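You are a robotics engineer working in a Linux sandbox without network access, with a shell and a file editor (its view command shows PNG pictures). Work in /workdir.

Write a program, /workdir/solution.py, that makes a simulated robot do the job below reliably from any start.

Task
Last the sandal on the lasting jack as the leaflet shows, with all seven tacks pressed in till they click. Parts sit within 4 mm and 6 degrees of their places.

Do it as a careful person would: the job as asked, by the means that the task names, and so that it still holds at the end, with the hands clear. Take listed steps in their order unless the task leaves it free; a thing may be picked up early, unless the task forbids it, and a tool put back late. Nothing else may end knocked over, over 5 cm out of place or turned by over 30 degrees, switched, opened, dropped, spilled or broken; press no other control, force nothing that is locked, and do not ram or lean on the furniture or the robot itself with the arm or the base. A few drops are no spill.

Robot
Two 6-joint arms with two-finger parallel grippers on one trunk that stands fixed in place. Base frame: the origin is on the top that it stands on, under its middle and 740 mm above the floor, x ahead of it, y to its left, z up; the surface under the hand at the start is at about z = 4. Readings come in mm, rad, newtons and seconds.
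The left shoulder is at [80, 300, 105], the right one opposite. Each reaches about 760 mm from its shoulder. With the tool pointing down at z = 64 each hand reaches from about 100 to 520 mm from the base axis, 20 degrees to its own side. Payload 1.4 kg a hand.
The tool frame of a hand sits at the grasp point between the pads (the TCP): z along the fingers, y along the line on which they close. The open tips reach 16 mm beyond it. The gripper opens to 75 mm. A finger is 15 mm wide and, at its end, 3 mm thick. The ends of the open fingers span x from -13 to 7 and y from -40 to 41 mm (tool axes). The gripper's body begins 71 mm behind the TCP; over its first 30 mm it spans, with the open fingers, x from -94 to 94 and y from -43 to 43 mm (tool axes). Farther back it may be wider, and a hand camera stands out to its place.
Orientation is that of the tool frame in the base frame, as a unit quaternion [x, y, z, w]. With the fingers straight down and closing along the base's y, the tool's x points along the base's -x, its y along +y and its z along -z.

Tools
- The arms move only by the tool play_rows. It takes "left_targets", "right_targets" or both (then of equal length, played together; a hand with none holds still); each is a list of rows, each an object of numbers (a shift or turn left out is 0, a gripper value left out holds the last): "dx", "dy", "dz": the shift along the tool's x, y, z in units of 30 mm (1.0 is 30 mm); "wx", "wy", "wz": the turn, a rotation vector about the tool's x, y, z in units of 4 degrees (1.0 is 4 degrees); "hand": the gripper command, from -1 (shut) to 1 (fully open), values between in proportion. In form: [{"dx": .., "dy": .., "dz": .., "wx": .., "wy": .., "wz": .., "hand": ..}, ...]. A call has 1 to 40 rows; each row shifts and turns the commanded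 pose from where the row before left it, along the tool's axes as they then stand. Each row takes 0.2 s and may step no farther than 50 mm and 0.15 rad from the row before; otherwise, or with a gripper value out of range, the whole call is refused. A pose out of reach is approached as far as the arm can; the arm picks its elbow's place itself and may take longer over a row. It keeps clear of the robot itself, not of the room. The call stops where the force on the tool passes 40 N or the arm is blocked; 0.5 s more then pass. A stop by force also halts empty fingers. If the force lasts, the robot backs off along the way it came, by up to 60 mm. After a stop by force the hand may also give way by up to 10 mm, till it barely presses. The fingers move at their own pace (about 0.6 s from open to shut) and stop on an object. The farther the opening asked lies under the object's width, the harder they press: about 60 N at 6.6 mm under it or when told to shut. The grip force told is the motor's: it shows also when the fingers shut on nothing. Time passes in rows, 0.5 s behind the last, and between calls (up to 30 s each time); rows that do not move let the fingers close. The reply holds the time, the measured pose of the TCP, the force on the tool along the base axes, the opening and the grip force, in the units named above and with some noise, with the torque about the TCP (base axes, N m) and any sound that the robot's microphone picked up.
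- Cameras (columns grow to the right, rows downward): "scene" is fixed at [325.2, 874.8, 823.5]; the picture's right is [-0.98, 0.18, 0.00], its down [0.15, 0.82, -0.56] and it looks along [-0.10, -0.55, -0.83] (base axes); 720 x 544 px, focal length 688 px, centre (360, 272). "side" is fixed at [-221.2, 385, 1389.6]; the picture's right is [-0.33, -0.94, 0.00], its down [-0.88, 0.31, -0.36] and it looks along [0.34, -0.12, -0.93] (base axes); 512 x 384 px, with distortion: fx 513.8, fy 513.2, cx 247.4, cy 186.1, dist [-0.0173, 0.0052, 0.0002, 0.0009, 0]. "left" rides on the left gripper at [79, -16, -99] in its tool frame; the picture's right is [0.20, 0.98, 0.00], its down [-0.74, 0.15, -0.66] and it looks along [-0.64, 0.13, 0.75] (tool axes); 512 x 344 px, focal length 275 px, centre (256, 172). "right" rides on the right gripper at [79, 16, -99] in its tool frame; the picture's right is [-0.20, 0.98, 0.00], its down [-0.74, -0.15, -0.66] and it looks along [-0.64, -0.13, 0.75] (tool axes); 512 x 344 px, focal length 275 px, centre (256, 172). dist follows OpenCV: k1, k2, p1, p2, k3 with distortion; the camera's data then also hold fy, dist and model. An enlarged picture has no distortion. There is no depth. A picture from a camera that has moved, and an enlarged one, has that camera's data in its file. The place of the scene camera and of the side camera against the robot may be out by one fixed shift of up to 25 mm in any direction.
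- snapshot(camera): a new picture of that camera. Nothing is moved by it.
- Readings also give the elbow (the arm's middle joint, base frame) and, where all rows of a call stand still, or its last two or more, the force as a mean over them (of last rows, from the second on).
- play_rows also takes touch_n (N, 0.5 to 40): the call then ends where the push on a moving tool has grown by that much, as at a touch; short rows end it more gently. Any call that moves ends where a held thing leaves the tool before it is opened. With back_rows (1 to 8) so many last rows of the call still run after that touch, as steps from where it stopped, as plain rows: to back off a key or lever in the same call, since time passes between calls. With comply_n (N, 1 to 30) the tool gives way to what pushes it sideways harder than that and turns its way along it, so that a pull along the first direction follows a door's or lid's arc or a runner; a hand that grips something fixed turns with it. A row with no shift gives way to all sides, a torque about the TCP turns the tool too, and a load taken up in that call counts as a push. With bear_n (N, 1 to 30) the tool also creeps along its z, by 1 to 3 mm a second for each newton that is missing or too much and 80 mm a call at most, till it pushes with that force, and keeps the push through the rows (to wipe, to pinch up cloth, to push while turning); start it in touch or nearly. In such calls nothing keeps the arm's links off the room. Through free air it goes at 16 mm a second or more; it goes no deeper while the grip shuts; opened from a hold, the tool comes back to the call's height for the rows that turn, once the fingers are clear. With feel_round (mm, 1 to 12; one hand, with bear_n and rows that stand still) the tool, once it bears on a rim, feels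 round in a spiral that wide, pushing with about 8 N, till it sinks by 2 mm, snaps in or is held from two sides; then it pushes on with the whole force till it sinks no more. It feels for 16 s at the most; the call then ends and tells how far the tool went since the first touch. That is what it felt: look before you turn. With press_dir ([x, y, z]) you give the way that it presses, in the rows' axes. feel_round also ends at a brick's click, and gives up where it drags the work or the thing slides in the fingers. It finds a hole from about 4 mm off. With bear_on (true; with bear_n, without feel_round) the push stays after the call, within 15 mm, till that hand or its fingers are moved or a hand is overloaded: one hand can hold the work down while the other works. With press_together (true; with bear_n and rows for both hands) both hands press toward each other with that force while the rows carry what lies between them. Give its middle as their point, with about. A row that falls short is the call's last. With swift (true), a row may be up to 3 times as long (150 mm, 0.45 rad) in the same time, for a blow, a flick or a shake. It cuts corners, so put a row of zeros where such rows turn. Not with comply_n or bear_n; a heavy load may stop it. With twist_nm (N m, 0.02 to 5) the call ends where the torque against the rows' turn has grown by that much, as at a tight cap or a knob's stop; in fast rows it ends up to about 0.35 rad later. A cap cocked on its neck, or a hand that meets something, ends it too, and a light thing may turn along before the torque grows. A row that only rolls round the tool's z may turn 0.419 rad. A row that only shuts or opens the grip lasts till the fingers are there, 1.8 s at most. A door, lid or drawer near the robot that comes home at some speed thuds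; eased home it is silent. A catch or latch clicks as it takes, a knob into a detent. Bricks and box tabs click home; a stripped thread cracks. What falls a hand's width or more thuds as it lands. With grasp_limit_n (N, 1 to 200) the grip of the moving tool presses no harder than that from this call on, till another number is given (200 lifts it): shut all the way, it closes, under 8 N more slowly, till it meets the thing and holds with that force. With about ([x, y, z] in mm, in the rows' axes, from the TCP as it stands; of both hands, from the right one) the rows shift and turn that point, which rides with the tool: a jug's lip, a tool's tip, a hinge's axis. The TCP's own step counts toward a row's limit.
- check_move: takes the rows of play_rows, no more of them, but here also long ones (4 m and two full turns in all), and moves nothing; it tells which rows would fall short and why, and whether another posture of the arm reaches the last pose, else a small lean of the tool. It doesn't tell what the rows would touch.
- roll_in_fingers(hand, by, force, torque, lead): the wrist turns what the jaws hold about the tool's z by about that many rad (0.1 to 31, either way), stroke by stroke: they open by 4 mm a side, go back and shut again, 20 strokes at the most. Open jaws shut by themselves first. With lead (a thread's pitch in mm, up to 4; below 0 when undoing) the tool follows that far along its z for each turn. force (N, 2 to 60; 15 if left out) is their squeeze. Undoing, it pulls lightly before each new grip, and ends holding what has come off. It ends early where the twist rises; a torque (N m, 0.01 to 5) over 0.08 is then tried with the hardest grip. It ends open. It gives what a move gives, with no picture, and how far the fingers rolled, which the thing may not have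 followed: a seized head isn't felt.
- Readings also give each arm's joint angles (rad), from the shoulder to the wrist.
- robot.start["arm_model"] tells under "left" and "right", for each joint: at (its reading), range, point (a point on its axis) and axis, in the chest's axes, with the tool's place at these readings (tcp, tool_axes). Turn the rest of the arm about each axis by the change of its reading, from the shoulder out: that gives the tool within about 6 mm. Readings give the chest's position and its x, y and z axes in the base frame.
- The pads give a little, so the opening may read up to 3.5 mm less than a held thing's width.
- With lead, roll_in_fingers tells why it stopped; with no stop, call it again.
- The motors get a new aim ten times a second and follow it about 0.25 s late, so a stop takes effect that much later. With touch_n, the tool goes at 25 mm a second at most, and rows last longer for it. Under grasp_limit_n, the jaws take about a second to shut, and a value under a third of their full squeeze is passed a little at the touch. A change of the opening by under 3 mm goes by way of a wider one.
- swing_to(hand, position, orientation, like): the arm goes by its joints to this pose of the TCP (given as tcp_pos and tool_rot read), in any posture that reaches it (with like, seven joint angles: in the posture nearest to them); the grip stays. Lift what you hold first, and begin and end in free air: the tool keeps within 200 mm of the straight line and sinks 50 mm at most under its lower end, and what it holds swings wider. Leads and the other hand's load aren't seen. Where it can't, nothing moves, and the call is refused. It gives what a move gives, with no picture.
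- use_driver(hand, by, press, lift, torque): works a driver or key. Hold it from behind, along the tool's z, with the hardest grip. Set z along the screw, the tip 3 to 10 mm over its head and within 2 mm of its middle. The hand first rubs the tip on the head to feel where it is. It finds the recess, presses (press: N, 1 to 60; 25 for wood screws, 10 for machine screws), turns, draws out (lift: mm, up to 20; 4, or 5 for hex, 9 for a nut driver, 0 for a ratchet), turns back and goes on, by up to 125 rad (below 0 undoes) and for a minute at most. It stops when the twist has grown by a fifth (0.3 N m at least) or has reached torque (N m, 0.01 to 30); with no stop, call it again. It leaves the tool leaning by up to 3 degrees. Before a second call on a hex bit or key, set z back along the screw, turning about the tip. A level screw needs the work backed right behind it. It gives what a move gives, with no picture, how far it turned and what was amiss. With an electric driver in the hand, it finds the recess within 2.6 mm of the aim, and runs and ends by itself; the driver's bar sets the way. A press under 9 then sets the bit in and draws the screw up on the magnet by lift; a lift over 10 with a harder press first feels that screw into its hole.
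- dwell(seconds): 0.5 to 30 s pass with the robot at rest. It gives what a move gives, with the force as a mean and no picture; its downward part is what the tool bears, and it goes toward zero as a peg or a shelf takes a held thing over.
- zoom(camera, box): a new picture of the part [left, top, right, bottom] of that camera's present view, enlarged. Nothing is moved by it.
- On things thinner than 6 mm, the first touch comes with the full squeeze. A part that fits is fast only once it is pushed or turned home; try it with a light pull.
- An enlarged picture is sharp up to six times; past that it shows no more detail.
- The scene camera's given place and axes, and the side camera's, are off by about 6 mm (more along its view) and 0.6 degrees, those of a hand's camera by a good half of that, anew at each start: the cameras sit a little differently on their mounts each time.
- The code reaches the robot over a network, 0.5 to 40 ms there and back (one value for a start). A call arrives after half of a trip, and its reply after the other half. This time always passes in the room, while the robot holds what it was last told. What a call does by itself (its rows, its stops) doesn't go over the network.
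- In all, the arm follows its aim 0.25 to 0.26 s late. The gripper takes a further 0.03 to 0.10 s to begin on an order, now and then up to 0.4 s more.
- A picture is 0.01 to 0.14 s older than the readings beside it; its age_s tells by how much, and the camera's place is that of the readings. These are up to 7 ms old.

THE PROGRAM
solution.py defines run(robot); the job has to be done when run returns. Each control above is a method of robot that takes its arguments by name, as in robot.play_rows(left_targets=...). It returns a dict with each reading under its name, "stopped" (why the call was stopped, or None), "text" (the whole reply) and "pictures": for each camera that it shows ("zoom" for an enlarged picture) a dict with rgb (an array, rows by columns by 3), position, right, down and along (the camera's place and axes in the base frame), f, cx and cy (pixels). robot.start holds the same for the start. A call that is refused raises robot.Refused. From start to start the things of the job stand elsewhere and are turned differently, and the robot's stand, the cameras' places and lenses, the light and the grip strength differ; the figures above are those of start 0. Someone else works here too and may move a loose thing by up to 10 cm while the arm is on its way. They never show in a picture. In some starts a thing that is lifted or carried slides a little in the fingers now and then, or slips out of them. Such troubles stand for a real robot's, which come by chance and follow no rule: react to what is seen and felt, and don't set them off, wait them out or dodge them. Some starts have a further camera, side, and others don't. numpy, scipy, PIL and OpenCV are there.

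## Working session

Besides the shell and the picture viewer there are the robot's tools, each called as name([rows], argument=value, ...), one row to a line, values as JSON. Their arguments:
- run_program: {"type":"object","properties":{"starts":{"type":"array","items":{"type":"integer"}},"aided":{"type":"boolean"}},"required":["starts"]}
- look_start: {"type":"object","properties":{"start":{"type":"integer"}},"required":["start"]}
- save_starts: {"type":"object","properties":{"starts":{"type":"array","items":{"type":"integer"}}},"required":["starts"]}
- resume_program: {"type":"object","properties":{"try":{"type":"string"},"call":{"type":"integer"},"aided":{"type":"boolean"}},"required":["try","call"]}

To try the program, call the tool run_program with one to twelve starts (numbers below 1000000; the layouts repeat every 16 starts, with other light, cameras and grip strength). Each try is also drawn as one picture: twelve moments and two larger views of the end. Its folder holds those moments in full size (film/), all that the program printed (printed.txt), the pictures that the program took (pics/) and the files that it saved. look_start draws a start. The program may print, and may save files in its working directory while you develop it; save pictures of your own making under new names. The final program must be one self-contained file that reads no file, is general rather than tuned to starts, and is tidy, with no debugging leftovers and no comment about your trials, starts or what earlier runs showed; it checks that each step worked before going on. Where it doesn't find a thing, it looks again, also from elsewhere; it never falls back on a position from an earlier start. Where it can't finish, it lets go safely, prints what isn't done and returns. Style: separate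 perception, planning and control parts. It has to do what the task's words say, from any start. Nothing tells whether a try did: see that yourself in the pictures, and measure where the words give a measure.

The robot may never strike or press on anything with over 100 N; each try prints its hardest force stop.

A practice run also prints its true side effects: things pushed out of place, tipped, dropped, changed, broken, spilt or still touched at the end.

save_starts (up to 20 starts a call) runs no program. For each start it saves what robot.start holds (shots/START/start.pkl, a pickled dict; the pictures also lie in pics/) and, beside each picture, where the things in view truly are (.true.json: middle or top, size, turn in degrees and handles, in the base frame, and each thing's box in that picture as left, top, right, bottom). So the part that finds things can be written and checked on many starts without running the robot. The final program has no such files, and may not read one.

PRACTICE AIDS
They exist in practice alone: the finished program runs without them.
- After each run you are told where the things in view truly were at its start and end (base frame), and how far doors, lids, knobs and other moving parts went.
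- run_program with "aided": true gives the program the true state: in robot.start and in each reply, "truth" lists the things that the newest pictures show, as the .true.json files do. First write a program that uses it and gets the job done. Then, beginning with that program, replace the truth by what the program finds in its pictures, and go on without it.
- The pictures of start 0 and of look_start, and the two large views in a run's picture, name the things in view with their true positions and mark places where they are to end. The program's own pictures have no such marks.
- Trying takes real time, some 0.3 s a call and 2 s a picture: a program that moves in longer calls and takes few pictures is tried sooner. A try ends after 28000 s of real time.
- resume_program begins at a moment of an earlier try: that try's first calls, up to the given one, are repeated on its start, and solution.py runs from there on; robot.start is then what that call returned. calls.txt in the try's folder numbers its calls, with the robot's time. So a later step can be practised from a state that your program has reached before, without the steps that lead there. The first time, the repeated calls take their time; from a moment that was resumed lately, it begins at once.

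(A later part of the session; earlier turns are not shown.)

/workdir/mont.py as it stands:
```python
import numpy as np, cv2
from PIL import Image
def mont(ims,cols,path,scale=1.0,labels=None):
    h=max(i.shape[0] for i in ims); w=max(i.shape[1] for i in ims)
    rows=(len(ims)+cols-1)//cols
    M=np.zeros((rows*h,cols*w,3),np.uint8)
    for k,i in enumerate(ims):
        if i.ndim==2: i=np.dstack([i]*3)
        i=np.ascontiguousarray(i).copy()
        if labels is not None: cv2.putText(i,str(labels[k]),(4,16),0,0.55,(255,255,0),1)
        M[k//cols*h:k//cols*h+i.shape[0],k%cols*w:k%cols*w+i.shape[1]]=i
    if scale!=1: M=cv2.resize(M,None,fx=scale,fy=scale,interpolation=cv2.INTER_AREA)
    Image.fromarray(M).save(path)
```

```bash
cd /workdir; sed -n 400,700p src/d2_transfer.py; cat src/d1_room.py
```

```text
            ways.append(way[:max(np.cumprod(clear > 1.7).sum(), least)])
    elif part is HEEL:
        ways = [shifted(place, [(-32, 0, 9), (-18, 0, 5), (-6, 0, 3), (0, 0, 0)])]
    else:
        ways = [lifted(place, {LAST: (58, 41, 20, 0), INSOLE_PART: (62, 13, 5.2), SHANK_PART: (28, 10, 0), TACK: (34, 16.5, 2)}[part])]
    spares = (22, 10) if part in (LAST, INSOLE_PART, HEEL) else (12, 7)
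    soft = Obstacles(scene.soft_clouds([thing]), -1e4)
    return Site(part, [last @ way @ turn for way in ways for turn in part.turns], hard, soft, least, spares)


def slide_sites(scene, thing, place):
    """Where a strap or the heel piece hangs on the last, and its way from there to its place."""
    part, last = thing.part, scene.thing(LAST).pose
    grasps = None if part is HEEL else tab_grasps(VAMP_RIMS if part is VAMP else BAND_RIMS, SHEET, touching=True)
    along = (inv(last) @ thing.pose)[0, 3] - place[0, 3]
    way = last @ shifted(place, np.outer([1, 0.5, 0], X * along))
    hard = Obstacles(scene.hard_clouds([thing], close=True))
    return [Site(part, [poses], hard, None, least, (14, 8), grasps) for poses, least in ((thing.pose[None], 1), (way, 2))]


def plan_direct(arms, source, goal):
    """The cheapest grasp that works at both sites: (cost, the work at the source, the work at the goal), or None."""
    own = np.array([g.cost for g in source.grasps])
    bounds = np.array([source.bounds(arm) + goal.bounds(arm) + own + arm.parked * 0.2 for arm in arms])
    best = None
    for a, k in zip(*np.unravel_index(np.argsort(bounds, None), bounds.shape)):
        if bounds[a, k] >= (best[0] - 0.4 if best else np.inf):
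            break
        take = source.best(arms[a], k)
        put = take and goal.best(arms[a], k)
        if put and (not best or take.cost + put.cost + own[k] < best[0]):
            best = take.cost + put.cost + own[k], take, put
    return best


def free_spots(scene, thing, count=7):
    """Places on the bench with room for the thing and for fingers around it, and a cost for each."""
    mounted = apply(scene.jack @ LAST_ON_JACK, LAST.sketch)
    unknown = [t.cloud for t in scene.lost if scene.missing(t.part) > 0]
    points = np.concatenate([p for p, _ in scene.hard_clouds([thing]) + scene.soft_clouds([thing])] + [mounted] + unknown)
    tree = cKDTree(points[points[:, 2] < 150][::2, :2], balanced_tree=False)
    grid = apply(scene.jack, [(x, y, 0) for x in range(-280, 340, 12) for y in range(-230, 250, 12)]) * [1, 1, 0]
    room = tree.query(grid[:, :2])[0]
    need = min(0.8 * thing.part.radius, 45)
    spare = np.minimum(room, thing.part.radius + 55) - need
    edge = -np.abs(apply(inv(scene.jack), grid)[:, 0] - 20).clip(min=250) + 250
    cramped = sum(np.maximum(225 - np.linalg.norm(grid - arm.kin.base * [1, 1, 0], axis=1), 0) for arm in scene.arms)
    score, spots = spare + edge - np.linalg.norm(grid - [260, 0, 0], axis=1) * 0.04 - 200 * (grid[:, 0] < 110) - 0.4 * cramped, []
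    while len(spots) < count and score.max() > -10:
        k = score.argmax()
        if spare[k] > 8:
            spots.append((grid[k], (max(50 - spare[k], 0) + cramped[k]) * 0.03))
        score[np.linalg.norm(grid - grid[k], axis=1) < 70] = -np.inf
    return spots


def costs_of(works, poses, floor=-0.01):
    """For each pose of the part and each work's arm and grasp: a rough cost, with what the work itself costs."""
    costs = np.zeros((len(poses), len(works)))
    for arm in {work.arm for work in works}:
        own = [k for k, work in enumerate(works) if work.arm is arm]
        costs[:, own] = rough_costs(arm, poses, [works[k].grasp for k in own], floor)
    return costs + [work.cost + work.grasp.cost for work in works]


def plan_relay(scene, thing, holds, finals, drop=0.0):
    """Where to lay the thing down for a new hold: (cost, the first hold, the work of laying it down), or None.

    With no final holds given, any free place will do. The fingertips may meet the bench so much earlier than the thing.
    """
    part, spots = thing.part, free_spots(scene, thing)
    rests = [(rest, 0) for rest in (part.rests[:1] if part in (LAST, TACK) else part.rests[:3])]
    if not finals and part.radius < 60:
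        rests.append((shifted(thing.pose, -np.r_[thing.middle[:2], thing.lowest]), 4))
    choices = [(pose(spot, rot(Z * yaw * DEG)) @ rest, cost + unsteady)
               for spot, cost in spots for rest, unsteady in rests for yaw in range(0, 360, 20)]
    hard, soft = Obstacles(scene.hard_clouds([thing]), -0.01), Obstacles(scene.soft_clouds([thing]), -1e4)
    if part.radius > 60:
        choices = [(T, cost) for T, cost in choices if not any(scrapes(part, lifted(T, [4]), near, 3.5) for near in (hard, soft))]
    if not choices:
        return None
    poses, extra = np.array([c[0] for c in choices]), np.array([c[1] for c in choices])
    first, second = costs_of(holds, poses, -0.01 - drop), costs_of(finals, poses) if finals else np.zeros((len(poses), 1))
    total, best = first.min(1) + second.min(1) + extra, None

    def cheapest(site, works, costs):
        for k in np.argsort(costs)[:4]:
            found = np.isfinite(costs[k]) and site.work(works[k].arm, works[k].grasp)
            if found:
                return works[k].cost + works[k].grasp.cost + found.cost, works[k], found
        return None

    for n in np.argsort(total)[:70]:
        if total[n] >= (best[0] - 0.8 if best else np.inf):
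            break
        site = Site(part, [lifted(poses[n], (45, 25, 10, 0))], hard, soft, by_sight=part.radius < 60)
        again = cheapest(site, finals, second[n]) if finals else (0,)
        down = again and cheapest(site.eased(drop), holds, first[n])
        if down and (not best or down[0] + again[0] + extra[n] < best[0]):
            best = down[0] + again[0] + extra[n], down[1], down[2]
    return best


def plan_laying_down(scene, arm):
    """The work of laying what a hand holds on any free place, or None."""
    plans = (plan_relay(scene, arm.held, [present_hold(arm)], None, drop) for drop in (0, 3.5, 8, 16))
    return next((plan[2] for plan in plans if plan), None)


def plan_retreat(scene, arm, direction):
    """The pose to which an open hand draws back: against the direction, unless another way has more room."""
    obstacles, choices = Obstacles(scene.hard_clouds(close=True) + scene.soft_clouds()), []
    for k, (share, way) in enumerate(itertools.product((1, 0.6), (direction, arm.pose[:3, 2], -Z))):
        tools = shifted(arm.pose, -share * BACKINGS[:, None] * way)
        q = arm.kin.inverse(tools)
        if arm.margin(q[1:]).min() > 0:
            room = posture_room(arm, q, arm.opening, obstacles)
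            lack = np.minimum(room[0] + 0.1 * share * BACKINGS, 2.5) - room
            choices.append((max(lack.max(), 1) + 0.1 * k + 1.0 * (way is not direction), tools[-1]))
    return min(choices, key=lambda choice: choice[0], default=(0, arm.pose))[1]


def handover_site(scene, part, T, giver, q, grasp, fixed):
    clouds = arm_clouds(giver, q, grasp.width + 12)
    return Site(part, [T[None]], Obstacles(fixed + clouds), spares=(22, 12))


def plan_handover(scene, thing, holds, finals):
    """Where to hold the thing up for the other hand: (cost, the first hold, the thing's pose), or None."""
    part = thing.part
    turns = Rotation.random(1500, random_state=CHANCE).as_matrix()
    middles = CHANCE.uniform([250, -70, 210], [400, 70, 330], (len(turns), 3))
    poses = np.array([pose(middle - R @ part.centre, R) for middle, R in zip(middles, turns)])
    first, second = costs_of(holds, poses), costs_of(finals, poses)
    pairs = []
    for a, b in itertools.product(range(len(holds)), range(len(finals))):
        costs = first[:, a] + second[:, b]
        if holds[a].arm is not finals[b].arm and np.isfinite(costs.min()):
            pairs.append((costs.min(), a, b, costs))

    @functools.lru_cache(None)
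    def giving(a):
        return Obstacles(hand_clouds(holds[a].arm, holds[a].grasp.pose, holds[a].grasp.width + 12), -1e4)

    fixed = scene.hard_clouds([thing])
    around = Obstacles(fixed + scene.soft_clouds([thing]))
    for _, a, b, costs in sorted(pairs, key=lambda pair: pair[0])[:600]:
        hold, final = holds[a], finals[b]
        if giving(a).hand_room(final.grasp.pose[None], final.grasp.width + 12, final.arm.balls)[0] < 2:
            continue
        for n in np.argsort(costs)[:3]:
            tool = poses[n] @ hold.grasp.pose
            q = hold.arm.kin.inverse(np.array([tool, shifted(tool, -40 * tool[:3, 2])]))
            if not np.isfinite(costs[n]) or hold.arm.margin(q).min() < LEAST_MARGIN:
                continue
            if posture_room(hold.arm, q, hold.grasp.width, around, apply(inv(hold.grasp.pose), part.sketch)).min() < 15:
                continue
            if handover_site(scene, part, poses[n], hold.arm, q[0], hold.grasp, fixed).work(final.arm, final.grasp):
                return costs[n], hold, poses[n]
    return None


def thinned(works, count=36):
    """The cheapest works, and an even choice of the others."""
    return works if len(works) <= count else works[:8] + works[8::math.ceil((len(works) - 8) / (count - 8))]


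def plan_change_of_hold(scene, thing, holds, goal):
    """How to get from one of the holds to one that works at the goal: (cost, hold, work of laying down or pose to hold up)."""
    holds, finals = thinned(holds), thinned(goal.all(scene.arms))
    if not holds or not finals:
        return None
    relay = plan_relay(scene, thing, holds, finals, 3.0 * (thing not in scene.lying()))
    if relay and relay[0] < 7 or thing.part in (TACK, SHANK_PART):
        return relay
    handover = plan_handover(scene, thing, holds, finals)
    return handover if handover and (not relay or handover[0] + 3 < relay[0]) else relay


def plan_pick(scene, thing, goal):
    """How best to take up a thing that is to go to the goal, be it with a change of hold on the way, or only aside."""
    source = pick_site(scene, thing)
    if goal is None:
        holds = thinned(source.all(scene.arms))
        relay = holds and plan_relay(scene, thing, holds, None)
        return relay[1] if relay else None
    direct = plan_direct(scene.arms, source, goal)
    if direct and direct[0] < 5:
        return direct[1]
    holds = source.all(scene.arms)
    change = plan_change_of_hold(scene, thing, holds, goal)
    if direct and (not change or direct[0] < change[0] + 3):
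        return direct[1]
    return change[1] if change else next(iter(holds), None)


def sightlines(arm, middle, outward, distance):
    """The postures in which the camera looks past the fingers at a place, from these directions and distances."""
    def frames(z, y):
        x = unit(np.cross(y, z))
        return np.stack([x, np.cross(z, x), z], -1)

    aim = unit(np.c_[CHANCE.uniform([-0.3, -0.36], [0.3, -0.28], (len(outward), 2)), np.ones(len(outward))])
    cameras = shifted(np.eye(4), middle + outward * distance[:, None])
    cameras[:, :3, :3] = frames(-outward, CHANCE.normal(size=outward.shape)) @ np.swapaxes(frames(aim, Y), 1, 2)
    return arm.kin.inverse(cameras @ inv(arm.calibration.mount()))


def plan_view(scene, arms, middle, radius, earlier=()):
    """An arm and a posture from which its camera sees a place well, and from another side than in earlier views."""
    count, choices = 1500, []
    sight = Obstacles([(points[np.linalg.norm(points - middle, axis=1) > radius + 6], 0) for points, _ in scene.hard_clouds()], -1e4)
    for arm in arms:
        outward = unit(CHANCE.normal(size=(count, 3)) * [0.55, 0.55, 0] + Z)
        distance = 170 + 1.4 * radius + CHANCE.uniform(0, 150, count)
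        q = sightlines(arm, middle, outward, distance)
        cost = joint_span(q, arm.q) / 500 + distance / 200 + 3 * (1 - outward[:, 2]) + arm.parked * 0.7
        for view in earlier:
            cost += 4 * np.maximum(0.6 - np.linalg.norm(outward - unit(view.pose[:3, 3] - middle), axis=1), 0)
        good = np.flatnonzero(arm.margin(q) > 0.12)
        good = good[np.argsort(cost[good])[:120]]
        rays = middle + outward[good, None] * np.arange(10, 170, 7)[:, None]
        cost[good] += 3 * (sight.ball_room(rays, 0.0).min(1) < min(radius / 2 + 4, 15))
        choices += [(cost[k], arm, q[k]) for k in good]
    around = {arm: Obstacles(scene.hard_clouds() + scene.soft_clouds() + arm_clouds(arm.partner, PARK, OPEN)) for arm in arms}
    for _, arm, q in sorted(choices, key=lambda choice: choice[0]):
        if posture_room(arm, q[None], OPEN, around[arm])[0] > 14:
            return arm, q
    return None


def watch_posts(scene, arm, middle, postures, load):
    """Postures, each with a cost, from which an arm can watch a place while the other one works in these postures."""
    count, worker = 6000, arm.partner
    outward = unit(np.c_[CHANCE.normal(size=(count, 2)), 0.1 + np.abs(CHANCE.normal(size=count))])
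    distance = CHANCE.uniform(230, 430, count)
    q = sightlines(arm, middle, outward, distance)
    cost = joint_span(q, arm.q) / 900 + distance / 400
    good = np.flatnonzero(arm.margin(q) > 0.12)
    rays = middle + outward[good, None] * distance[good, None, None] * np.linspace(0.1, 1, 16)[:, None]
    apart = np.linalg.norm(rays[:, :, None] - link_balls(worker, postures[0])[0], axis=3) - LINK_RADII
    good = good[apart.min((1, 2), initial=AMPLE) > 15]
    busy = [(points, slack + 20) for posture in postures for points, slack in arm_clouds(worker, posture, worker.opening)]
    busy += [(carried(worker.kin.forward(postures), load).reshape(-1, 3), 25.0)]
    obstacles, chosen = Obstacles(scene.hard_clouds() + scene.soft_clouds() + busy), []
    for k in good[np.argsort(cost[good])]:
        if len(chosen) < 20 and (outward[chosen] @ outward[k] < 0.965).all() and posture_room(arm, q[k][None], OPEN, obstacles)[0] > 14:
            chosen.append(k)
    return [(q[k], cost[k]) for k in chosen]


def insight(view, shapes, focus, blockers):
    """How much a view tells of where two posed shapes lie against each other near the focus (3 by 3, 1 / mm^2)."""
    scatter = 0.2 ** 2 * np.eye(2)
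    for mesh, T in shapes:
        outline = Outline(mesh, T, view, shapes + blockers, 1.5, margin=2.0 * (mesh is shapes[0][0]))
        away = cKDTree(focus).query(apply(T, outline.points))[0]
        weights = 1.5 * outline.depth / view.f / (1 + (away / 25) ** 2) * 250 / np.maximum(outline.depth, 150)
        weights *= mesh is not TACK.mesh or outline.points[:, 2] < -0.5      # only its pin tells where a tack's tip is
        scatter += np.linalg.inv((outline.normals.T * weights) @ outline.normals + 1e-3 * np.eye(2))
    sight = unit(focus.mean(0) - view.pose[:3, 3])
    across = view.pose[:3, :2] - np.outer(sight, sight @ view.pose[:3, :2])
    return across @ np.linalg.inv(scatter) @ across.T


def plan_watch(scene, arm, base, focus, tools, along):
    """One or two postures from which an arm measures what the other one holds against a posed shape.

    The holder goes through these tool poses, and is watched from the last posture at the second of them.
    Errors along one direction matter less.
    """
    worker, mesh = arm.partner, arm.partner.held.part.mesh
    postures = worker.kin.inverse(tools)
    posts = watch_posts(scene, arm, focus.mean(0), postures, apply(worker.in_hand, worker.held.part.sketch))
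    posts += [(arm.q, -0.5)] * (not arm.parked)

    def told(view, k):
        hand = worker.hand._replace(tool=tools[k])
        view.hand, view.beside = (hand, None) if view.hand.name == worker.name else (view.hand, hand)
        return insight(view, [base, (mesh, tools[k] @ worker.in_hand)], focus, [(LEAFLET, scene.jack)])

    def error(information):
        return math.sqrt(np.trace((np.eye(3) - 0.75 * np.outer(along, along)) @ np.linalg.inv(information)))

    own = [told(worker.viewpoint(postures[k]), k) for k in (0, 1)]
    seen = [[told(arm.viewpoint(q), k) for k in (0, 1)] for q, _ in posts]

    def cost(order):
        first, then = own[0] + sum(seen[k][0] for k in order), own[1] + seen[order[-1]][1]
        return error(first + then + np.eye(3) / 16) + 0.3 * error(then + np.eye(3)) + sum(0.03 * (1 + posts[k][1]) for k in order)

    orders = [order for count in (1, 2) for order in itertools.permutations(range(len(posts)), count)]
    best = min(orders, key=cost, default=())
    say("  watch", len(posts), round(cost(best), 2), [(base[1][:3, :3].T @ unit(arm.viewpoint(posts[k][0]).pose[:3, 3] - focus.mean(0))).round(1).tolist() for k in best], "own", round(error(own[1] + np.eye(3)), 2))  #D
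    return [posts[k][0] for k in best]


# ======================================================================
# Planning: the room around the arms, and routes through it
# ======================================================================

AMPLE = 20.0        # more room than this is not told apart
LEAST_MARGIN = 0.06
PARK = np.array([-0.5, 0.1, 1.4, 1.0, 1.57, 0])
CHANCE = np.random.default_rng(0)


def hand_balls(side):
    """Balls (x, y, z, radius) that fill the hand behind its fingers; the camera is on this side of the tool's y."""
    slab = [(x, y, -80, 21) for x in (-76, -44, -12) for y in (-28, 0, 28)]
    camera = [(85, 16 * side, -105, 20), (58, 12 * side, -114, 10), (36, 8 * side, -121, 10), (12, 4 * side, -128, 10)]
    motor = [(-76, 0, -104, 22), (-44, 0, -122, 38), (-44, 0, -160, 40)]
    return np.array(slab + camera + motor, float)


FINGER_BALLS = np.array([(-5, 0, -4, 24), (-14, 0, -45, 40), (-64, 0, -56, 42)], float)
LINK_SHARES = np.array([        # of the shoulder, the elbow, the forearm's end, the wrist's motor and the wrist
    [0.85, 0.15, 0, 0, 0], [0.7, 0.3, 0, 0, 0], [0.55, 0.45, 0, 0, 0], [0.4, 0.6, 0, 0, 0], [0.2, 0.8, 0, 0, 0],
    [0, 1, 0, 0, 0], [0, 0.8, 0.2, 0, 0], [0, 0.6, 0.4, 0, 0], [0, 0.4, 0.6, 0, 0], [0, 0.2, 0.8, 0, 0],
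    [0, 0, 1, 0, 0], [0, 0, 0, 1.25, -0.25]])
LINK_RADII = np.array([42, 42, 42, 44, 50, 56, 60, 54, 46, 42, 44, 42], float)


class Obstacles:
    """Points on the surfaces that a hand must keep clear of, each with the room to leave around it."""

    def __init__(self, clouds, floor=0.0):
        clouds = list(clouds) + [(np.full((1, 3), 1e4), 0)]
        self.points = np.concatenate([points for points, _ in clouds]).astype(np.float32)
        self.slack = np.concatenate([np.full(len(points), slack) for points, slack in clouds] + [[0.0]])
        self.most_slack = max(slack for _, slack in clouds)
        self.tree, self.floor = cKDTree(self.points, balanced_tree=False, compact_nodes=False), floor

    def eased(self, by):
        """The same obstacles with less room to leave around them."""
        eased = copy.copy(self)
        eased.slack, eased.most_slack, eased.floor = self.slack - by, self.most_slack - by, self.floor - by
        return eased

    def ball_room(self, centres, radii):
        distance, index = self.tree.query(centres, distance_upper_bound=np.max(radii) + AMPLE + self.most_slack, eps=0.03)
        return np.minimum(np.minimum(distance - self.slack[index], centres[..., 2] - self.floor) - radii, AMPLE)

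    def finger_room(self, tool, opening):
        points = (self.points - tool[:3, 3].astype(np.float32)) @ tool[:3, :3].astype(np.float32)
        x, off, z = points[:, 0], np.abs(points[:, 1]) - opening / 2, points[:, 2]
        near = np.flatnonzero((np.abs(z + 30) < 68) & (np.abs(off - 14) < 38) & (np.abs(x + 40) < 72))
        if not len(near):
            return AMPLE
        x, off, z = x[near], off[near], z[near]
        rear, front, inner, outer = (np.interp(-z, -FINGER_SECTIONS[:, 0], FINGER_SECTIONS[:, k]) for k in (1, 2, 3, 4))
        beyond = np.maximum.reduce([z - FINGERTIP, -76 - z, 0.76 * (rear - x), x - front, inner - off, off - outer])
        return min((beyond - self.slack[near] - 0.015 * np.maximum(FINGERTIP - z, 0)).min(), AMPLE)

    def hand_room(self, tools, opening, balls):
        """The room (mm) around a hand at each of these tool poses."""
        room = np.minimum(self.ball_room(carried(tools, balls[:, :3]), balls[:, 3] + 3).min(1),
                          tip_height(tools, opening) - self.floor)
        near = self.ball_room(carried(tools, FINGER_BALLS[:, :3]), FINGER_BALLS[:, 3] + opening / 2).min(1) < 14
        for n in np.flatnonzero(near):
            room[n] = min(room[n], self.finger_room(tools[n], opening))
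        return room


def tip_height(tools, opening):
    """How high the fingers' lowest point is; what lies far behind the tips counts as a little lower."""
    up = tools[..., 2, :]
    heights = up[..., [0, 2]] @ FINGER_CORNERS[:, [0, 2]].T - 0.015 * (FINGERTIP - FINGER_CORNERS[:, 2])
    return (heights - np.abs(up[..., 1:2]) * (FINGER_CORNERS[:, 1] + np.asarray(opening)[..., None] / 2)).min(-1) + up[..., 3]


GUARDED_BALLS = np.array([(0, -2, 10, 11), (0, 2, 10, 11), (-60, 0, -45, 35), (0, 0, -85, 47), (80, 0, -85, 16),
                          (-80, -40, -80, 16), (-80, 40, -80, 16), (-44, 0, -130, 32)], float)


def guarded_room(kin, q, opening):
    """About how far (mm) a hand is from where the robot holds it off the arms' feet, the trunk and its own upper arm."""
    def off_rod(a, b):
        share = np.clip(((balls - a) * (b - a)).sum(-1) / ((b - a) ** 2).sum(-1), 0, 1)
        return np.linalg.norm(balls - a - share[..., None] * (b - a), axis=-1)

    joints, _, tools = kin.joint_lines(q)
    balls = GUARDED_BALLS[:, :3].copy()
    balls[:2, 1] += [-opening / 2, opening / 2]
    balls = carried(tools, balls)
    rooms = [off_rod(joints[..., 1:2, :], joints[..., 2:3, :]) - 27, off_rod(0 * Z, 40 * Z) - 45]
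    for foot in (kin.base * [1, 1, 0], kin.base * [1, -1, 0]):
        rooms += [off_rod(foot, foot + 105 * Z) - 57, off_rod(foot - 68 * Y, foot + 68 * Y) - 59]
    return (np.min(rooms, 0) - GUARDED_BALLS[:, 3]).min(-1)


def link_balls(arm, q):
    joints, _, tools = arm.kin.joint_lines(q)
    wrist = carried(tools, arm.kin.wrist_in_tool[None])
    return LINK_SHARES @ np.concatenate([joints[..., 1:5, :], wrist], -2), tools, wrist[..., 0, :]


def posture_room(arm, q, opening, obstacles, load=None):
    """The room (mm) around an arm, its hand and its load (points in the tool frame) in each posture."""
    links, tools, wrist = link_balls(arm, q)
    outer = np.r_[arm.balls[:13], FINGER_BALLS + [0, 0, 0, opening / 4]]
    rooms = [obstacles.hand_room(tools, opening, arm.balls),
             obstacles.ball_room(links[:, 3:], LINK_RADII[3:] + 6).min(1),
             np.linalg.norm((wrist - arm.kin.base)[:, :2], axis=1) - 60]
    if load is not None:
        rooms.append(obstacles.ball_room(carried(tools, load), 2.0).min(1))
        outer = np.r_[outer, np.c_[load[::6], np.full(len(load[::6]), 12)]]
    apart = np.linalg.norm(carried(tools, outer[:, :3])[:, :, None] - links[:, None, :11], axis=3)
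    rooms.append((apart - outer[:, 3:] - LINK_RADII[:11]).min((1, 2)) + 6)
    return np.min(rooms, 0)


@functools.lru_cache(16)
def finger_cloud(opening):
    return fingers(opening).surface(4)


def ball_cloud(centres, radii):
    index = np.arange(70) + 0.5
    height, angle = 1 - index / 35, index * 2.39996
    sphere = np.c_[np.sqrt(1 - height ** 2)[:, None] * np.c_[np.cos(angle), np.sin(angle)], height]
    return (centres[:, None] + radii[:, None, None] * sphere).reshape(-1, 3)


def hand_clouds(arm, tool, opening):
    return [(apply(tool, finger_cloud(2 * round(opening / 2))), 4.5),
            (ball_cloud(apply(tool, arm.balls[:, :3]), arm.balls[:, 3]), 7.0)]


def arm_clouds(arm, q, opening):
    links, tool, _ = link_balls(arm, q)
    return hand_clouds(arm, tool, opening) + [(ball_cloud(links, LINK_RADII), 12.0)]


@functools.lru_cache(1)
def furniture_clouds():
    return [(JACK.surface(3.5), 1.5), (STAND.surface(5), 2.5), (joined([box(*rack) for rack in RACKS]).surface(6), 3.5),
            (LEAFLET.surface(18), 9.0), (NEXT_KIT.surface(9), 5.0),
            (joined([box(*block) for block in NEIGHBOURS]).surface(28), 14.0)]


def robot_shape(arms):
    """The arms' feet and the trunk."""
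    feet = [box([x - 38, x + 38], [y - 102, y + 102], [0, 4]) + turned(x, y, [(0, 42), (130, 42)])
            for x, y, _ in (arm.kin.base for arm in arms)]
    return joined(feet + [turned(0, 0, [(0, 54), (90, 54), (120, 26)] + [(z, 26) for z in range(200, 760, 110)])])


def joint_span(a, b):
    """About how far (mm) the hand travels between two postures."""
    return np.linalg.norm((a - b) * [450, 420, 380, 240, 220, 130], axis=-1)


def plan_route(arm, goal, opening, obstacles, load=None):
    """Postures that lead to the goal in straight joint moves, or None."""
    start = arm.q

    def room(q):
        return posture_room(arm, q, opening, obstacles, load)

    ends = room(np.array([start, goal]))

    def clear(q):
        need = np.minimum(ends[0] + 0.08 * joint_span(q, start), ends[1] + 0.08 * joint_span(q, goal))
        return room(q) >= np.minimum(need, 13) - 1.5

    @functools.lru_cache(None)
    def passable(i, j):
        q = np.linspace(nodes[i], nodes[j], int(joint_span(nodes[i], nodes[j]) / 13) + 3)[1:-1]
        return all(clear(part).all() for part in (q[::4], np.delete(q, slice(None, None, 4), 0)) if len(part))

    nodes = np.array([start, goal])
    if passable(0, 1):
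        return [goal]
    tools = arm.kin.forward(nodes)
    backed = [shifted(T, way * by) for T in tools for way in (Z, -T[:3, 2]) for by in (25, 60, 120, 200)]
    fresh = np.r_[arm.kin.inverse(np.array(backed)), [[q[0], -0.05, 1.3, 0.95, 1.57, q[5]] for q in nodes]]
    for count, spread in ((30, 0.25), (60, 0.5), (120, 0.8)):
        between = start + CHANCE.uniform(0, 1, (count, 1)) * (goal - start) + CHANCE.normal(0, spread, (count, 6))
        fresh = np.r_[fresh, between + [0, -0.2, -0.1, 0, 0, 0]]
        fresh = fresh[arm.margin(fresh) > LEAST_MARGIN]
        nodes, fresh = np.r_[nodes, fresh[clear(fresh)] if len(fresh) else fresh], fresh[:0]
        costs = joint_span(nodes[:, None], nodes) + 80
        for _ in range(2 * count):
            before = dijkstra(costs, indices=0, return_predecessors=True)[1]
            if before[1] < 0:
                break
            path = [1]
            while path[0] != 0:
                path.insert(0, before[path[0]])
            blocked = next((edge for edge in zip(path, path[1:]) if not passable(*sorted(edge))), None)
            if blocked is None:
                return list(nodes[path[1:]])
            costs[blocked], costs[blocked[::-1]] = 0, 0
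    return None
```

```bash
cd /workdir; sed -n 88,190p src/e_arm.py; cat lg; cat dev.py | head -90
```

```text
    def hold(self, thing, in_hand=None):
        self.held, self.in_hand = thing, in_hand
        if thing:
            thing.pose = self.pose @ in_hand

    def give(self, q, force, point):
        """By how much the joints' commands must lead for a force (N) on the world at a point of the tool."""
        points, axes, tool = self.kin.joint_lines(q)
        return np.cross(axes, apply(tool, point) - points) @ force / 1000 / self.STIFFNESS

    def carrying(self, q):
        if not self.held or self.held.part is not LAST:
            return 0
        return self.give(q, LAST_WEIGHT * Z, apply(self.in_hand, LAST_BALANCE))

    def rows(self, commands):
        steps = [inv(a) @ b for a, b in zip([self.command, *commands], commands)]
        values = [np.r_[step[:3, 3] / 30, rotvec(step) / (4 * DEG)].tolist() for step in steps]
        return [dict(zip(("dx", "dy", "dz", "wx", "wy", "wz"), row)) for row in values]

    def play(self, commands, opening=None, **options):
        """Plays commanded poses as rows; a step that is too long for a row takes several."""
        steps = [(a, b, int(np.divide(gap(a, b), (49, 0.145)).max()) + 1) for a, b in zip([self.command, *commands], commands)]
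        poses = [self.command] + [blend(a, b, (k + 1) / count) for a, b, count in steps for k in range(count)]
        rows, self.command = self.rows(poses[1:]), commands[-1]
        if opening is not None:
            rows[0]["hand"] = float(np.clip(2 * opening / OPEN - 1, -1, 1))
        self.stand, self.parked = self.stand + 1, False
        for first in range(0, len(rows), 40):
            reply = self.robot.play_rows(**{self.name + "_targets": rows[first:first + 40]}, **options)
            self.read(reply)
            self.partner.read(reply)
            heard = " ".join(line for line in reply["text"].splitlines() if "heard" in line)
            self.snapped |= "snap" in heard or "click" in heard
            self.thudded |= "thud" in heard
            if reply["stopped"]:
                self.command, self.doubt = self.kin.forward(self.q_read), 1.0
                raise Stopped(f"the {self.name} arm was stopped: {reply['stopped']}")
            if short := re.search(r"out of reach.*?row (\d+).*?short by ([\d.]+) mm and ([\d.]+) rad", reply["text"]):
                before, aim = poses[first + int(short[1]) - 1:][:2]
                share = np.divide([float(short[2]), float(short[3])], np.add(gap(before, aim), (0.5, 0.01))).max()
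                self.command, self.doubt = blend(aim, before, min(share, 1)), 0.7
                raise Barred(f"the {self.name} arm has fallen short")

    def follow(self, path, opening=None, press=None, free=True):
        """Goes through postures, one a row. Each joint's command leads by what its friction and its load take.

        press adds a lead for each row. Only a free arm learns from where it comes to rest.
        """
        q, start, heading, commands = self.q, self.q_read, self.heading, []
        lead = self.kin.inverse(self.command) - self.q_read - self.carrying(q) - self.bias
        lead = np.clip(lead, -self.STICTION, self.STICTION)
        for k, target in enumerate(path):
            way = np.sign(target - q) * (np.abs(target - q) > 0.0005)
            lead = np.where(way == 0, lead, way * np.maximum(way * lead, self.FRICTION))
            q, heading = np.where(way == 0, q, target), np.where(way == 0, heading, way)
            reading = q - self.calibration.error(q, heading)
            commands.append(reading + lead + self.bias + self.carrying(q) + (0 if press is None else press[k]))
        servo = dict(arm=self.name, before=self.q_read, old=self.kin.inverse(self.command), commands=np.array(commands), target=path[-1] - self.calibration.error(path[-1], heading), bias=self.bias, carrying=self.carrying(q), free=free, press=press)  #D
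        if press is None:
            self.check(np.array(commands))
        before = start if len(path) < 3 else reading - 0.01 * heading
        self.heading = self.heading if len(path) < 3 else heading
        try:
            self.play(self.kin.forward(np.array(commands)), opening)
        except Barred:
            self.barred += [path[-1]] * (press is None)
            raise
        finally:
            self.heading = np.clip(self.heading + (self.q_read - before) / self.calibration.PLAY[0], -1, 1)
            if self.held:
                self.held.pose = self.pose @ self.in_hand
        keep_servo(dict(servo, after=self.q_read))  #D
        if free:
            self.learn(commands[-1], self.q_read - start, heading)

    def learn(self, command, moved, heading):
        """Learns from where a free move has ended how the joints sag, and what the commanded pose truly is."""
        lead, far = command - self.q_read - self.carrying(self.q), np.abs(moved).max() > 0.1
        error = self.doubt * (lead - heading * self.FRICTION - self.bias)
        error += lead - error - np.clip(lead - error, -0.04, 0.04)
        self.command, lead = self.kin.forward(command - error), lead - error
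        self.doubt = min(self.doubt / (1 + self.doubt * far), 0.6) * (self.doubt > 0.1)
        self.bias = self.bias + (0.6 if far else 0.3) * (moved * heading > 0.002) * (lead - heading * self.FRICTION - self.bias)
        self.bias = np.clip(self.bias, lead - self.STICTION, lead + self.STICTION)

    def check(self, postures):
        """Asks the robot about a way that leads close to its own body, and bars the postures that it refuses."""
        rooms = guarded_room(self.kin, postures, self.opening)
        if rooms.min() < 40:
            some = postures[::-1][::len(postures) // 40 + 1][::-1]
            if "fall short" in self.robot.check_move(**{self.name + "_targets": self.rows(self.kin.forward(some))})["text"]:
                self.barred.append(postures[rooms.argmin()] + self.q - self.q_read)
                raise Trouble(f"the {self.name} arm may not go so near the robot")

    def may_reach(self, tool, opening):
        """Asks the robot about a tool pose close to its own body, and bars the posture if it is refused."""
        q = self.kin.inverse(tool)
        if guarded_room(self.kin, q, opening) > 30:
            return True
        if abs(opening - self.opening) > 3:
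            self.grip(opening)
#!/bin/bash
d=$(ls -d /workdir/runs/${1:-[0-9]}* | tail -1); echo $d
cat $d/log.txt | sed 's/ cpu *[0-9]*|/|/; s/  */ /g; s/\[ /[/g; s/ \]/]/g; s/\.0\([] ,]\)/\1/g; s/\.\([] ]\)/\1/g' | cut -c1-${W:-200} | grep -v "^ File\|^ [a-z~^]\|${X:-settle\|found \|blind\|touch }" | tail -n ${2:-50}
import pickle,sys,time,os
import numpy as np
from mont import mont
import glob
_src=''.join(open(f).read() for f in sorted(glob.glob('/workdir/src/*.py'))); open('/tmp/all_%d.py'%os.getuid(),'w').write(_src); exec(compile(_src,'/tmp/all_%d.py'%os.getuid(),'exec'))
np.set_printoptions(suppress=True,precision=2,linewidth=170)
def load(run):
    D=pickle.load(open(f'/workdir/runs/{run}/log.pkl','rb')); M=pickle.load(open('/workdir/exp/masks.pkl','rb'))
    C={h:Calibration(Kinematics(D['model'][h],np.array([0,0,105.])),M[h+'C']) for h in('left','right')}
    for h in C: C[h].values=D['cal'][h]
    V={}
    for l in D['log']:
        v=View(l['pic'],C[l['arm']],l['head'],l['opening'],stand=tuple(l['q'])); v.arm=l['arm']; v.other=l.get('other'); V.setdefault(l['tag'],[]).append(v)
    return V,C
def ortho(v,T,xr,yr,sc=4,step=10,gamma=0.7):
    """plane z=0 of frame T; x to the right, y up"""
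    xs=np.arange(xr[0],xr[1],1/sc); ys=np.arange(yr[1],yr[0],-1/sc)
    G=np.stack(list(np.meshgrid(xs,ys))+[np.zeros((len(ys),len(xs)))],-1)
    p=v.project(apply(T,G)).astype(np.float32)
    im=cv2.remap(v.rgb,p[...,0],p[...,1],cv2.INTER_CUBIC); im=(255*(im/255.)**gamma).astype(np.uint8)
    o=im.copy()
    for x in range(int(np.ceil(xr[0]/step))*step,int(xr[1])+1,step):
        u=int(round((x-xr[0])*sc)); cv2.line(o,(u,0),(u,len(ys)),(255,255,0) if x==0 else (255,255,255),1)
        if x%(2*step)==0: cv2.putText(im,str(x),(u+1,len(ys)-3),0,0.35,(255,255,0),1); cv2.putText(o,str(x),(u+1,len(ys)-3),0,0.35,(255,255,0),1)
    for y in range(int(np.ceil(yr[0]/step))*step,int(yr[1])+1,step):
        u=int(round((yr[1]-y)*sc)); cv2.line(o,(0,u),(len(xs),u),(255,255,0) if y==0 else (255,255,255),1)
        if y%(2*step)==0: cv2.putText(im,str(y),(1,u-2),0,0.35,(255,255,0),1); cv2.putText(o,str(y),(1,u-2),0,0.35,(255,255,0),1)
    return cv2.addWeighted(im,0.7,o,0.3,0)
def plane(o,x,y): return pose(o,np.column_stack([x,y,np.cross(x,y)]))

def overlay(v,items,up=1,gamma=0.8,crop=None):
    im=(255*(v.rgb/255.)**gamma).astype(np.uint8)
    if up!=1: im=cv2.resize(im,None,fx=up,fy=up,interpolation=cv2.INTER_CUBIC)
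    cols=[(255,0,255),(0,255,255),(255,255,0),(255,128,0),(0,0,255),(255,255,255)]; P=[]
    for k,(m,T) in enumerate(items):
        o=Outline(m,T,v,spacing=4/up)
        for p in np.round((o.pixels+0.5)*up-0.5).astype(int): im[p[1],p[0]]=cols[k%6]; im[min(p[1]+1,len(im)-1),p[0]]=cols[k%6]; P.append(p)
    return im
def tri(views,pix):
    return nearest_point(np.array([v.pose[:3,3] for v in views]),np.array([v.rays(p) for v,p in zip(views,pix)]))
def shapefit(build,P,scenes,levels=(4,3,2,1.3,0.9,0.6,0.45),psig=3.0,sig=None,posesig=(5,5,5,.1,.1,.1),keep=None,slip=(0.5,0.1),reg=None,verbose=True,spacing=4,minpx=2.0):
    """scenes: list of [T, views, (builder override)]; P dict of params (arrays ok). returns P, poses, slips"""
    keys=list(P); shp={k:np.shape(P[k]) for k in keys}
    x=np.concatenate([np.ravel(P[k]).astype(float) for k in keys]); x0=x.copy()
    ps=np.concatenate([np.full(np.size(P[k]),1.0)*np.ravel((sig or {}).get(k,psig)) for k in keys])
    def un(x):
        o={};i=0
        for k in keys:
            n=int(np.prod(shp[k])); o[k]=x[i:i+n].reshape(shp[k]) if shp[k] else x[i]; i+=n
        return o
    Ts=[s[0].copy() for s in scenes]; T0=[t.copy() for t in Ts]
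    VV=[(si,v) for si,s in enumerate(scenes) for v in s[1]]
    st=list(dict.fromkeys((si,v.stand) for si,v in VV)); slips=np.zeros((len(st),6))
    n=len(x); N=n+6*len(Ts)+6*len(st)
    for level in levels:
        found=[]; xs=x.copy(); memo={}
        for si,v in VV:
            ar=getattr(v,'args',())
            if ar not in memo: m0=build(un(x),*ar); memo[ar]=m0,np.array([(build(un(x+0.01*np.eye(n)[i]),*ar).points-m0.points)/0.01 for i in range(n)])
            m0,D=memo[ar]
            k=st.index((si,v.stand)); T=Ts[si]@twist(slips[k])
            o=Outline(m0,T,v,scenes[si][2] if len(scenes[si])>2 else (),spacing=spacing)
            if keep:
                kk=keep(o,v)
                for a in('ends','share','rim','pixels','normals','depth','points'): setattr(o,a,getattr(o,a)[kk])
            if len(o.points)<5: continue
            px=max(level*v.f/np.median(o.depth),minpx)
            found.append((si,v,k,o,px,D[:,o.ends[:,0]]*(1-o.share)+D[:,o.ends[:,1]]*o.share)+o.profiles(v,px*1.3))
        for narrow in (.55,.45,.38,.32):
            H=np.zeros((N,N)); g=np.zeros(N); good=cnt=0; ms=[]
            for si,v,k,o,px,Dp,where,strength in found:
                tc=inv(v.pose)@Ts[si]@twist(slips[k]); pts=o.points+np.einsum('i,ipk->pk',x-xs,Dp); c=apply(tc,pts); flat=c[:,:2]/c[:,2:]
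                moved=((v.f*flat+v.centre-o.pixels)*o.normals).sum(1)
                miss,w,best=pull_to_edges(where,strength,moved,narrow*px)
                push=v.f/c[:,2:]*np.c_[o.normals,-(o.normals*flat).sum(1)]@tc[:3,:3]
                J=np.zeros((len(c),N)); J[:,:n]=np.einsum('pk,ipk->pi',push,Dp); J6=np.c_[push,np.cross(pts,push)]
                J[:,n+6*si:n+6*si+6]=J6; j=n+6*len(Ts)+6*k; J[:,j:j+6]=J6
                ms+=list((miss*c[:,2]/v.f)[w>0.6]); w=w/(narrow*px*1.5)**2; H+=(J.T*w)@J; g+=(J.T*w)@miss; good+=np.minimum(best*2,1).sum(); cnt+=len(c)
            pw=np.r_[1/ps**2,np.tile(1/np.array(posesig)**2,len(Ts)),np.tile(1/np.array([slip[0]+.3]*3+[slip[1]*DEG]*3)**2,len(st))]
            pr=np.r_[x-x0,np.concatenate([np.r_[(inv(a)@b)[:3,3],rotvec(inv(a)@b)] for a,b in zip(T0,Ts)]),slips.ravel()]
            H+=np.diag(pw); g+=pw*pr
            if reg:
                r0=reg(un(x)); Jr=np.array([(reg(un(x+0.01*np.eye(n)[i]))-r0)/0.01 for i in range(n)]).T; H[:n,:n]+=Jr.T@Jr; g[:n]+=Jr.T@r0
            d=-np.linalg.solve(H,g); x=x+d[:n]
            for i in range(len(Ts)): Ts[i]=Ts[i]@twist(d[n+6*i:n+6*i+6])
            slips+=d[n+6*len(Ts):].reshape(-1,6)
    sd=un(np.sqrt(np.diag(np.linalg.inv(H)))[:n]); P=un(x)
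    if verbose:
        print('support %.2f rms %.3f slips'%(good/cnt,np.std(ms)),slips[:,:3].std(0))
        print('; '.join(f'{k}={np.round(P[k],2).tolist()}'+('?' if np.max(sd[k])>0.4 else '') for k in keys))
```

```bash
cd /workdir; for n in 32 33 36; do echo "=== $n"; grep -h "STEP\|TROUBLE\|TEXT\|LAY\|ASIDE\|HAND\|verdict\|PICK" runs/049_start$n/log.txt | cut -c1-170 | head -60; done
```

```text
=== 32
  36   57s cpu 19| STEP last None 0
  82  210s cpu 88| STEP last None 0
  82  210s cpu 89| SET ASIDE toe band
  82  210s cpu 89| PICK toe band left width 22.0 open 46.0 cost 0.00+0.00 [-0.06 -0.22 -0.97]
  92  232s cpu 90| LAY toe band [137.51  81.58  32.71]
 100  244s cpu 90| SET ASIDE vamp strap
 102  245s cpu 91| PICK vamp strap left width 2.9 open 26.9 cost 0.00+0.69 [ 0.17 -0.02 -0.99]
 120  258s cpu 91| LAY vamp strap [135.19 523.21  12.  ]
 128  271s cpu 92| STEP last None 0
 128  271s cpu 93| PICK last left width 51.6 open 75.0 cost 0.27+0.05 [ 0.01  0.26 -0.97]
 137  283s cpu 93| HAND OVER last [299.37  90.63 153.3 ]
 153  311s cpu 95| SET ASIDE last
 153  311s cpu 95| TROUBLE there is no room to lay the last down
 155  314s cpu 95| STEP last None 1
 156  323s cpu 95| TEXT ['stopped in row 40 (right hand): the arm was blocked; the commanded pose is now the measured one']
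 156  323s cpu 95| TROUBLE the right arm was stopped: stopped in row 40 (right hand): the arm was blocked; the commanded pose is now the measured one
 157  323s cpu 96| STEP last None 2
 158  326s cpu 96| TEXT ['stopped in row 9 (right hand): the arm was blocked; the commanded pose is now the measured one']
 158  326s cpu 96| TROUBLE the right arm was stopped: stopped in row 9 (right hand): the arm was blocked; the commanded pose is now the measured one
 159  326s cpu 96| STEP last None 3
 159  326s cpu 96| SET ASIDE last
 159  326s cpu 97| TROUBLE there is no room to lay the last down
 160  326s cpu 97| STEP last None 4
 160  326s cpu 98| SET ASIDE last
 160  326s cpu 98| TROUBLE there is no room to lay the last down
 161  326s cpu 98| STEP last None 5
 162  331s cpu 98| TEXT ['stopped in row 4 (right hand): the arm was blocked; the commanded pose is now the measured one']
 162  331s cpu 98| TROUBLE the right arm was stopped: stopped in row 4 (right hand): the arm was blocked; the commanded pose is now the measured one
 163  331s cpu 99| STEP last None 6
 164  333s cpu 99| TEXT ['stopped in row 4 (right hand): the arm was blocked; the commanded pose is now the measured one']
 164  333s cpu 99| TROUBLE the right arm was stopped: stopped in row 4 (right hand): the arm was blocked; the commanded pose is now the measured one
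 165  333s cpu 99| STEP last None 7
 166  335s cpu 99| TEXT ['stopped in row 4 (right hand): the arm was blocked; the commanded pose is now the measured one']
 166  335s cpu 99| TROUBLE the right arm was stopped: stopped in row 4 (right hand): the arm was blocked; the commanded pose is now the measured one
 167  335s cpu 99| STEP last None 8
 168  337s cpu 99| TEXT ['stopped in row 4 (right hand): the arm was blocked; the commanded pose is now the measured one']
 168  337s cpu 99| TROUBLE the right arm was stopped: stopped in row 4 (right hand): the arm was blocked; the commanded pose is now the measured one
 169  337s cpu100| STEP last None 9
 169  337s cpu100| SET ASIDE last
 169  337s cpu100| TROUBLE there is no room to lay the last down
 170  337s cpu101| STEP last None 10
 171  341s cpu101| TEXT ['stopped in row 5 (right hand): the arm was blocked; the commanded pose is now the measured one']
 171  341s cpu101| TROUBLE the right arm was stopped: stopped in row 5 (right hand): the arm was blocked; the commanded pose is now the measured one
 172  341s cpu101| STEP last None 11
 173  343s cpu101| TEXT ['stopped in row 5 (right hand): the arm was blocked; the commanded pose is now the measured one']
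 173  343s cpu101| TROUBLE the right arm was stopped: stopped in row 5 (right hand): the arm was blocked; the commanded pose is now the measured one
=== 33
  36   59s cpu 20| STEP last None 0
  60  183s cpu 70| STEP last None 0
  60  183s cpu 79| SET ASIDE shank
  61  198s cpu 80| PICK shank right width 16.0 open 28.0 cost 0.52+0.42 [ 0.34 -0.24 -0.91]
  71  213s cpu 81| LAY shank [120.32 -10.91   1.55]
  78  229s cpu 94| SET ASIDE tack
  79  247s cpu 95| PICK tack left width 11.9 open 35.9 cost 0.19+1.02 [ 0.17 -0.65 -0.74]
  88  260s cpu 96| LAY tack [470.17 311.41   5.93]
  95  272s cpu 97| STEP last None 0
  95  272s cpu 97| PICK last left width 52.1 open 75.0 cost 0.17+0.22 [ 0.   -0.5  -0.87]
 127  316s cpu100|   verdict 0.563352384334296 0.7376448204669259
 127  316s cpu100| STEP insole None 0
 128  321s cpu100| PICK insole right width 53.3 open 75.0 cost 0.00+0.29 [ 0.07  0.49 -0.87]
 177  379s cpu104|   verdict (1.5682858213932913, 0.3937008053254347) (1.7435429498779011, 0.675818797030191)
 177  379s cpu104| STEP shank None 0
 182  423s cpu142| TROUBLE no hand can get at the shank
 186  436s cpu143| STEP shank None 1
 190  471s cpu180| TROUBLE no hand can get at the shank
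 194  477s cpu180| STEP shank None 2
 198  513s cpu216| TROUBLE no hand can get at the shank
 203  525s cpu217| STEP shank None 3
 207  566s cpu251| TROUBLE no hand can get at the shank
 211  578s cpu251| STEP shank None 4
 215  608s cpu276| TROUBLE no hand can get at the shank
 219  618s cpu276| STEP shank None 5
 223  657s cpu314| TROUBLE no hand can get at the shank
 228  667s cpu315| STEP shank None 6
 232  704s cpu349| TROUBLE no hand can get at the shank
 236  711s cpu349| STEP shank None 7
 241  747s cpu386| TROUBLE no hand can get at the shank
 246  754s cpu386| STEP shank None 8
 252  792s cpu423| TROUBLE no hand can get at the shank
 256  798s cpu424| STEP shank None 9
 260  835s cpu462| TROUBLE no hand can get at the shank
 264  841s cpu462| STEP shank None 10
 268  878s cpu496| TROUBLE no hand can get at the shank
 272  884s cpu496| STEP shank None 11
 276  921s cpu530| TROUBLE no hand can get at the shank
=== 36
  36   58s cpu 19| STEP last None 0
  49  131s cpu 50| STEP last None 0
  49  131s cpu 73| SET ASIDE tack
  49  131s cpu 74| PICK tack left width 11.9 open 35.9 cost 0.18+0.90 [-0.13 -0.31 -0.94]
  57  172s cpu 75| LAY tack [505.4  365.47   5.93]
  65  186s cpu 88| SET ASIDE tack
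  65  186s cpu 90| PICK tack left width 11.9 open 35.9 cost 0.19+0.90 [-0.   -0.34 -0.94]
  75  215s cpu 90| LAY tack [118.21  18.17   5.93]
  87  226s cpu105| SET ASIDE tack
  87  226s cpu106| PICK tack left width 11.9 open 18.9 cost 1.42+2.14 [-0.09 -0.41 -0.91]
  95  251s cpu106| LAY tack [492.35 305.66   5.93]
 102  263s cpu120| SET ASIDE tack
 103  281s cpu121| PICK tack right width 11.9 open 35.9 cost 0.18+0.22 [ 0.66  0.07 -0.75]
 113  295s cpu122| LAY tack [479.41 101.74   5.93]
 121  308s cpu123| SET ASIDE tack
 121  308s cpu124| PICK tack right width 11.9 open 35.9 cost 0.19+0.45 [-0.2   0.53 -0.82]
 129  319s cpu124| LAY tack [ 177.37 -112.47    5.93]
 138  330s cpu125| STEP last None 0
 139  337s cpu125| PICK last left width 52.1 open 75.0 cost 0.49+0.22 [-0.01 -0.5  -0.87]
 184  387s cpu128|   verdict 1.2095612165983909 0.9829298682331995
 184  387s cpu128| STEP insole None 0
 185  392s cpu128| PICK insole left width 52.7 open 75.0 cost 0.00+0.45 [ 0.04 -0.7  -0.71]
 213  420s cpu131|   verdict (1.1815378478126404, 0.3851627760278413) (1.8541118218750592, 1.275075879998496)
 213  420s cpu131| STEP shank None 0
 214  426s cpu131| PICK shank right width 16.0 open 40.0 cost 0.08+0.12 [ 0.15  0.39 -0.91]
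 256  466s cpu134|   verdict (8.13206104162164, 3.7533931623304646) (7.337237844069178, 8.19740060022289)
 256  466s cpu134| STEP shank None 1
 261  478s cpu136| TROUBLE no hand can get at the shank
 265  482s cpu136| STEP shank None 2
 269  488s cpu138| TROUBLE no hand can get at the shank
 273  493s cpu138| STEP shank None 3
 277  512s cpu154| TROUBLE no hand can get at the shank
 281  518s cpu154| STEP shank None 4
 285  523s cpu156| TROUBLE no hand can get at the shank
 289  528s cpu156| STEP shank None 5
 293  534s cpu158| TROUBLE no hand can get at the shank
 297  539s cpu158| STEP shank None 6
 301  544s cpu160| TROUBLE no hand can get at the shank
 305  549s cpu160| STEP shank None 7
 309  554s cpu162| TROUBLE no hand can get at the shank
 313  559s cpu162| STEP shank None 8
 314  564s cpu164| PICK shank left width 16.0 open 23.0 cost 1.43+0.42 [ 0.4  -0.42 -0.81]
 320  575s cpu165| TROUBLE no hand can get at the shank
 324  584s cpu165| STEP shank None 9
 328  590s cpu167| TROUBLE no hand can get at the shank
 332  596s cpu167| STEP shank None 10
 332  596s cpu168| PICK shank left width 16.0 open 23.0 cost 1.45+0.12 [ 0.37 -0.42 -0.83]
 347  619s cpu169| TROUBLE the shank is not held as it should be
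 351  629s cpu170| STEP shank None 11
 355  634s cpu171| TROUBLE no hand can get at the shank
```

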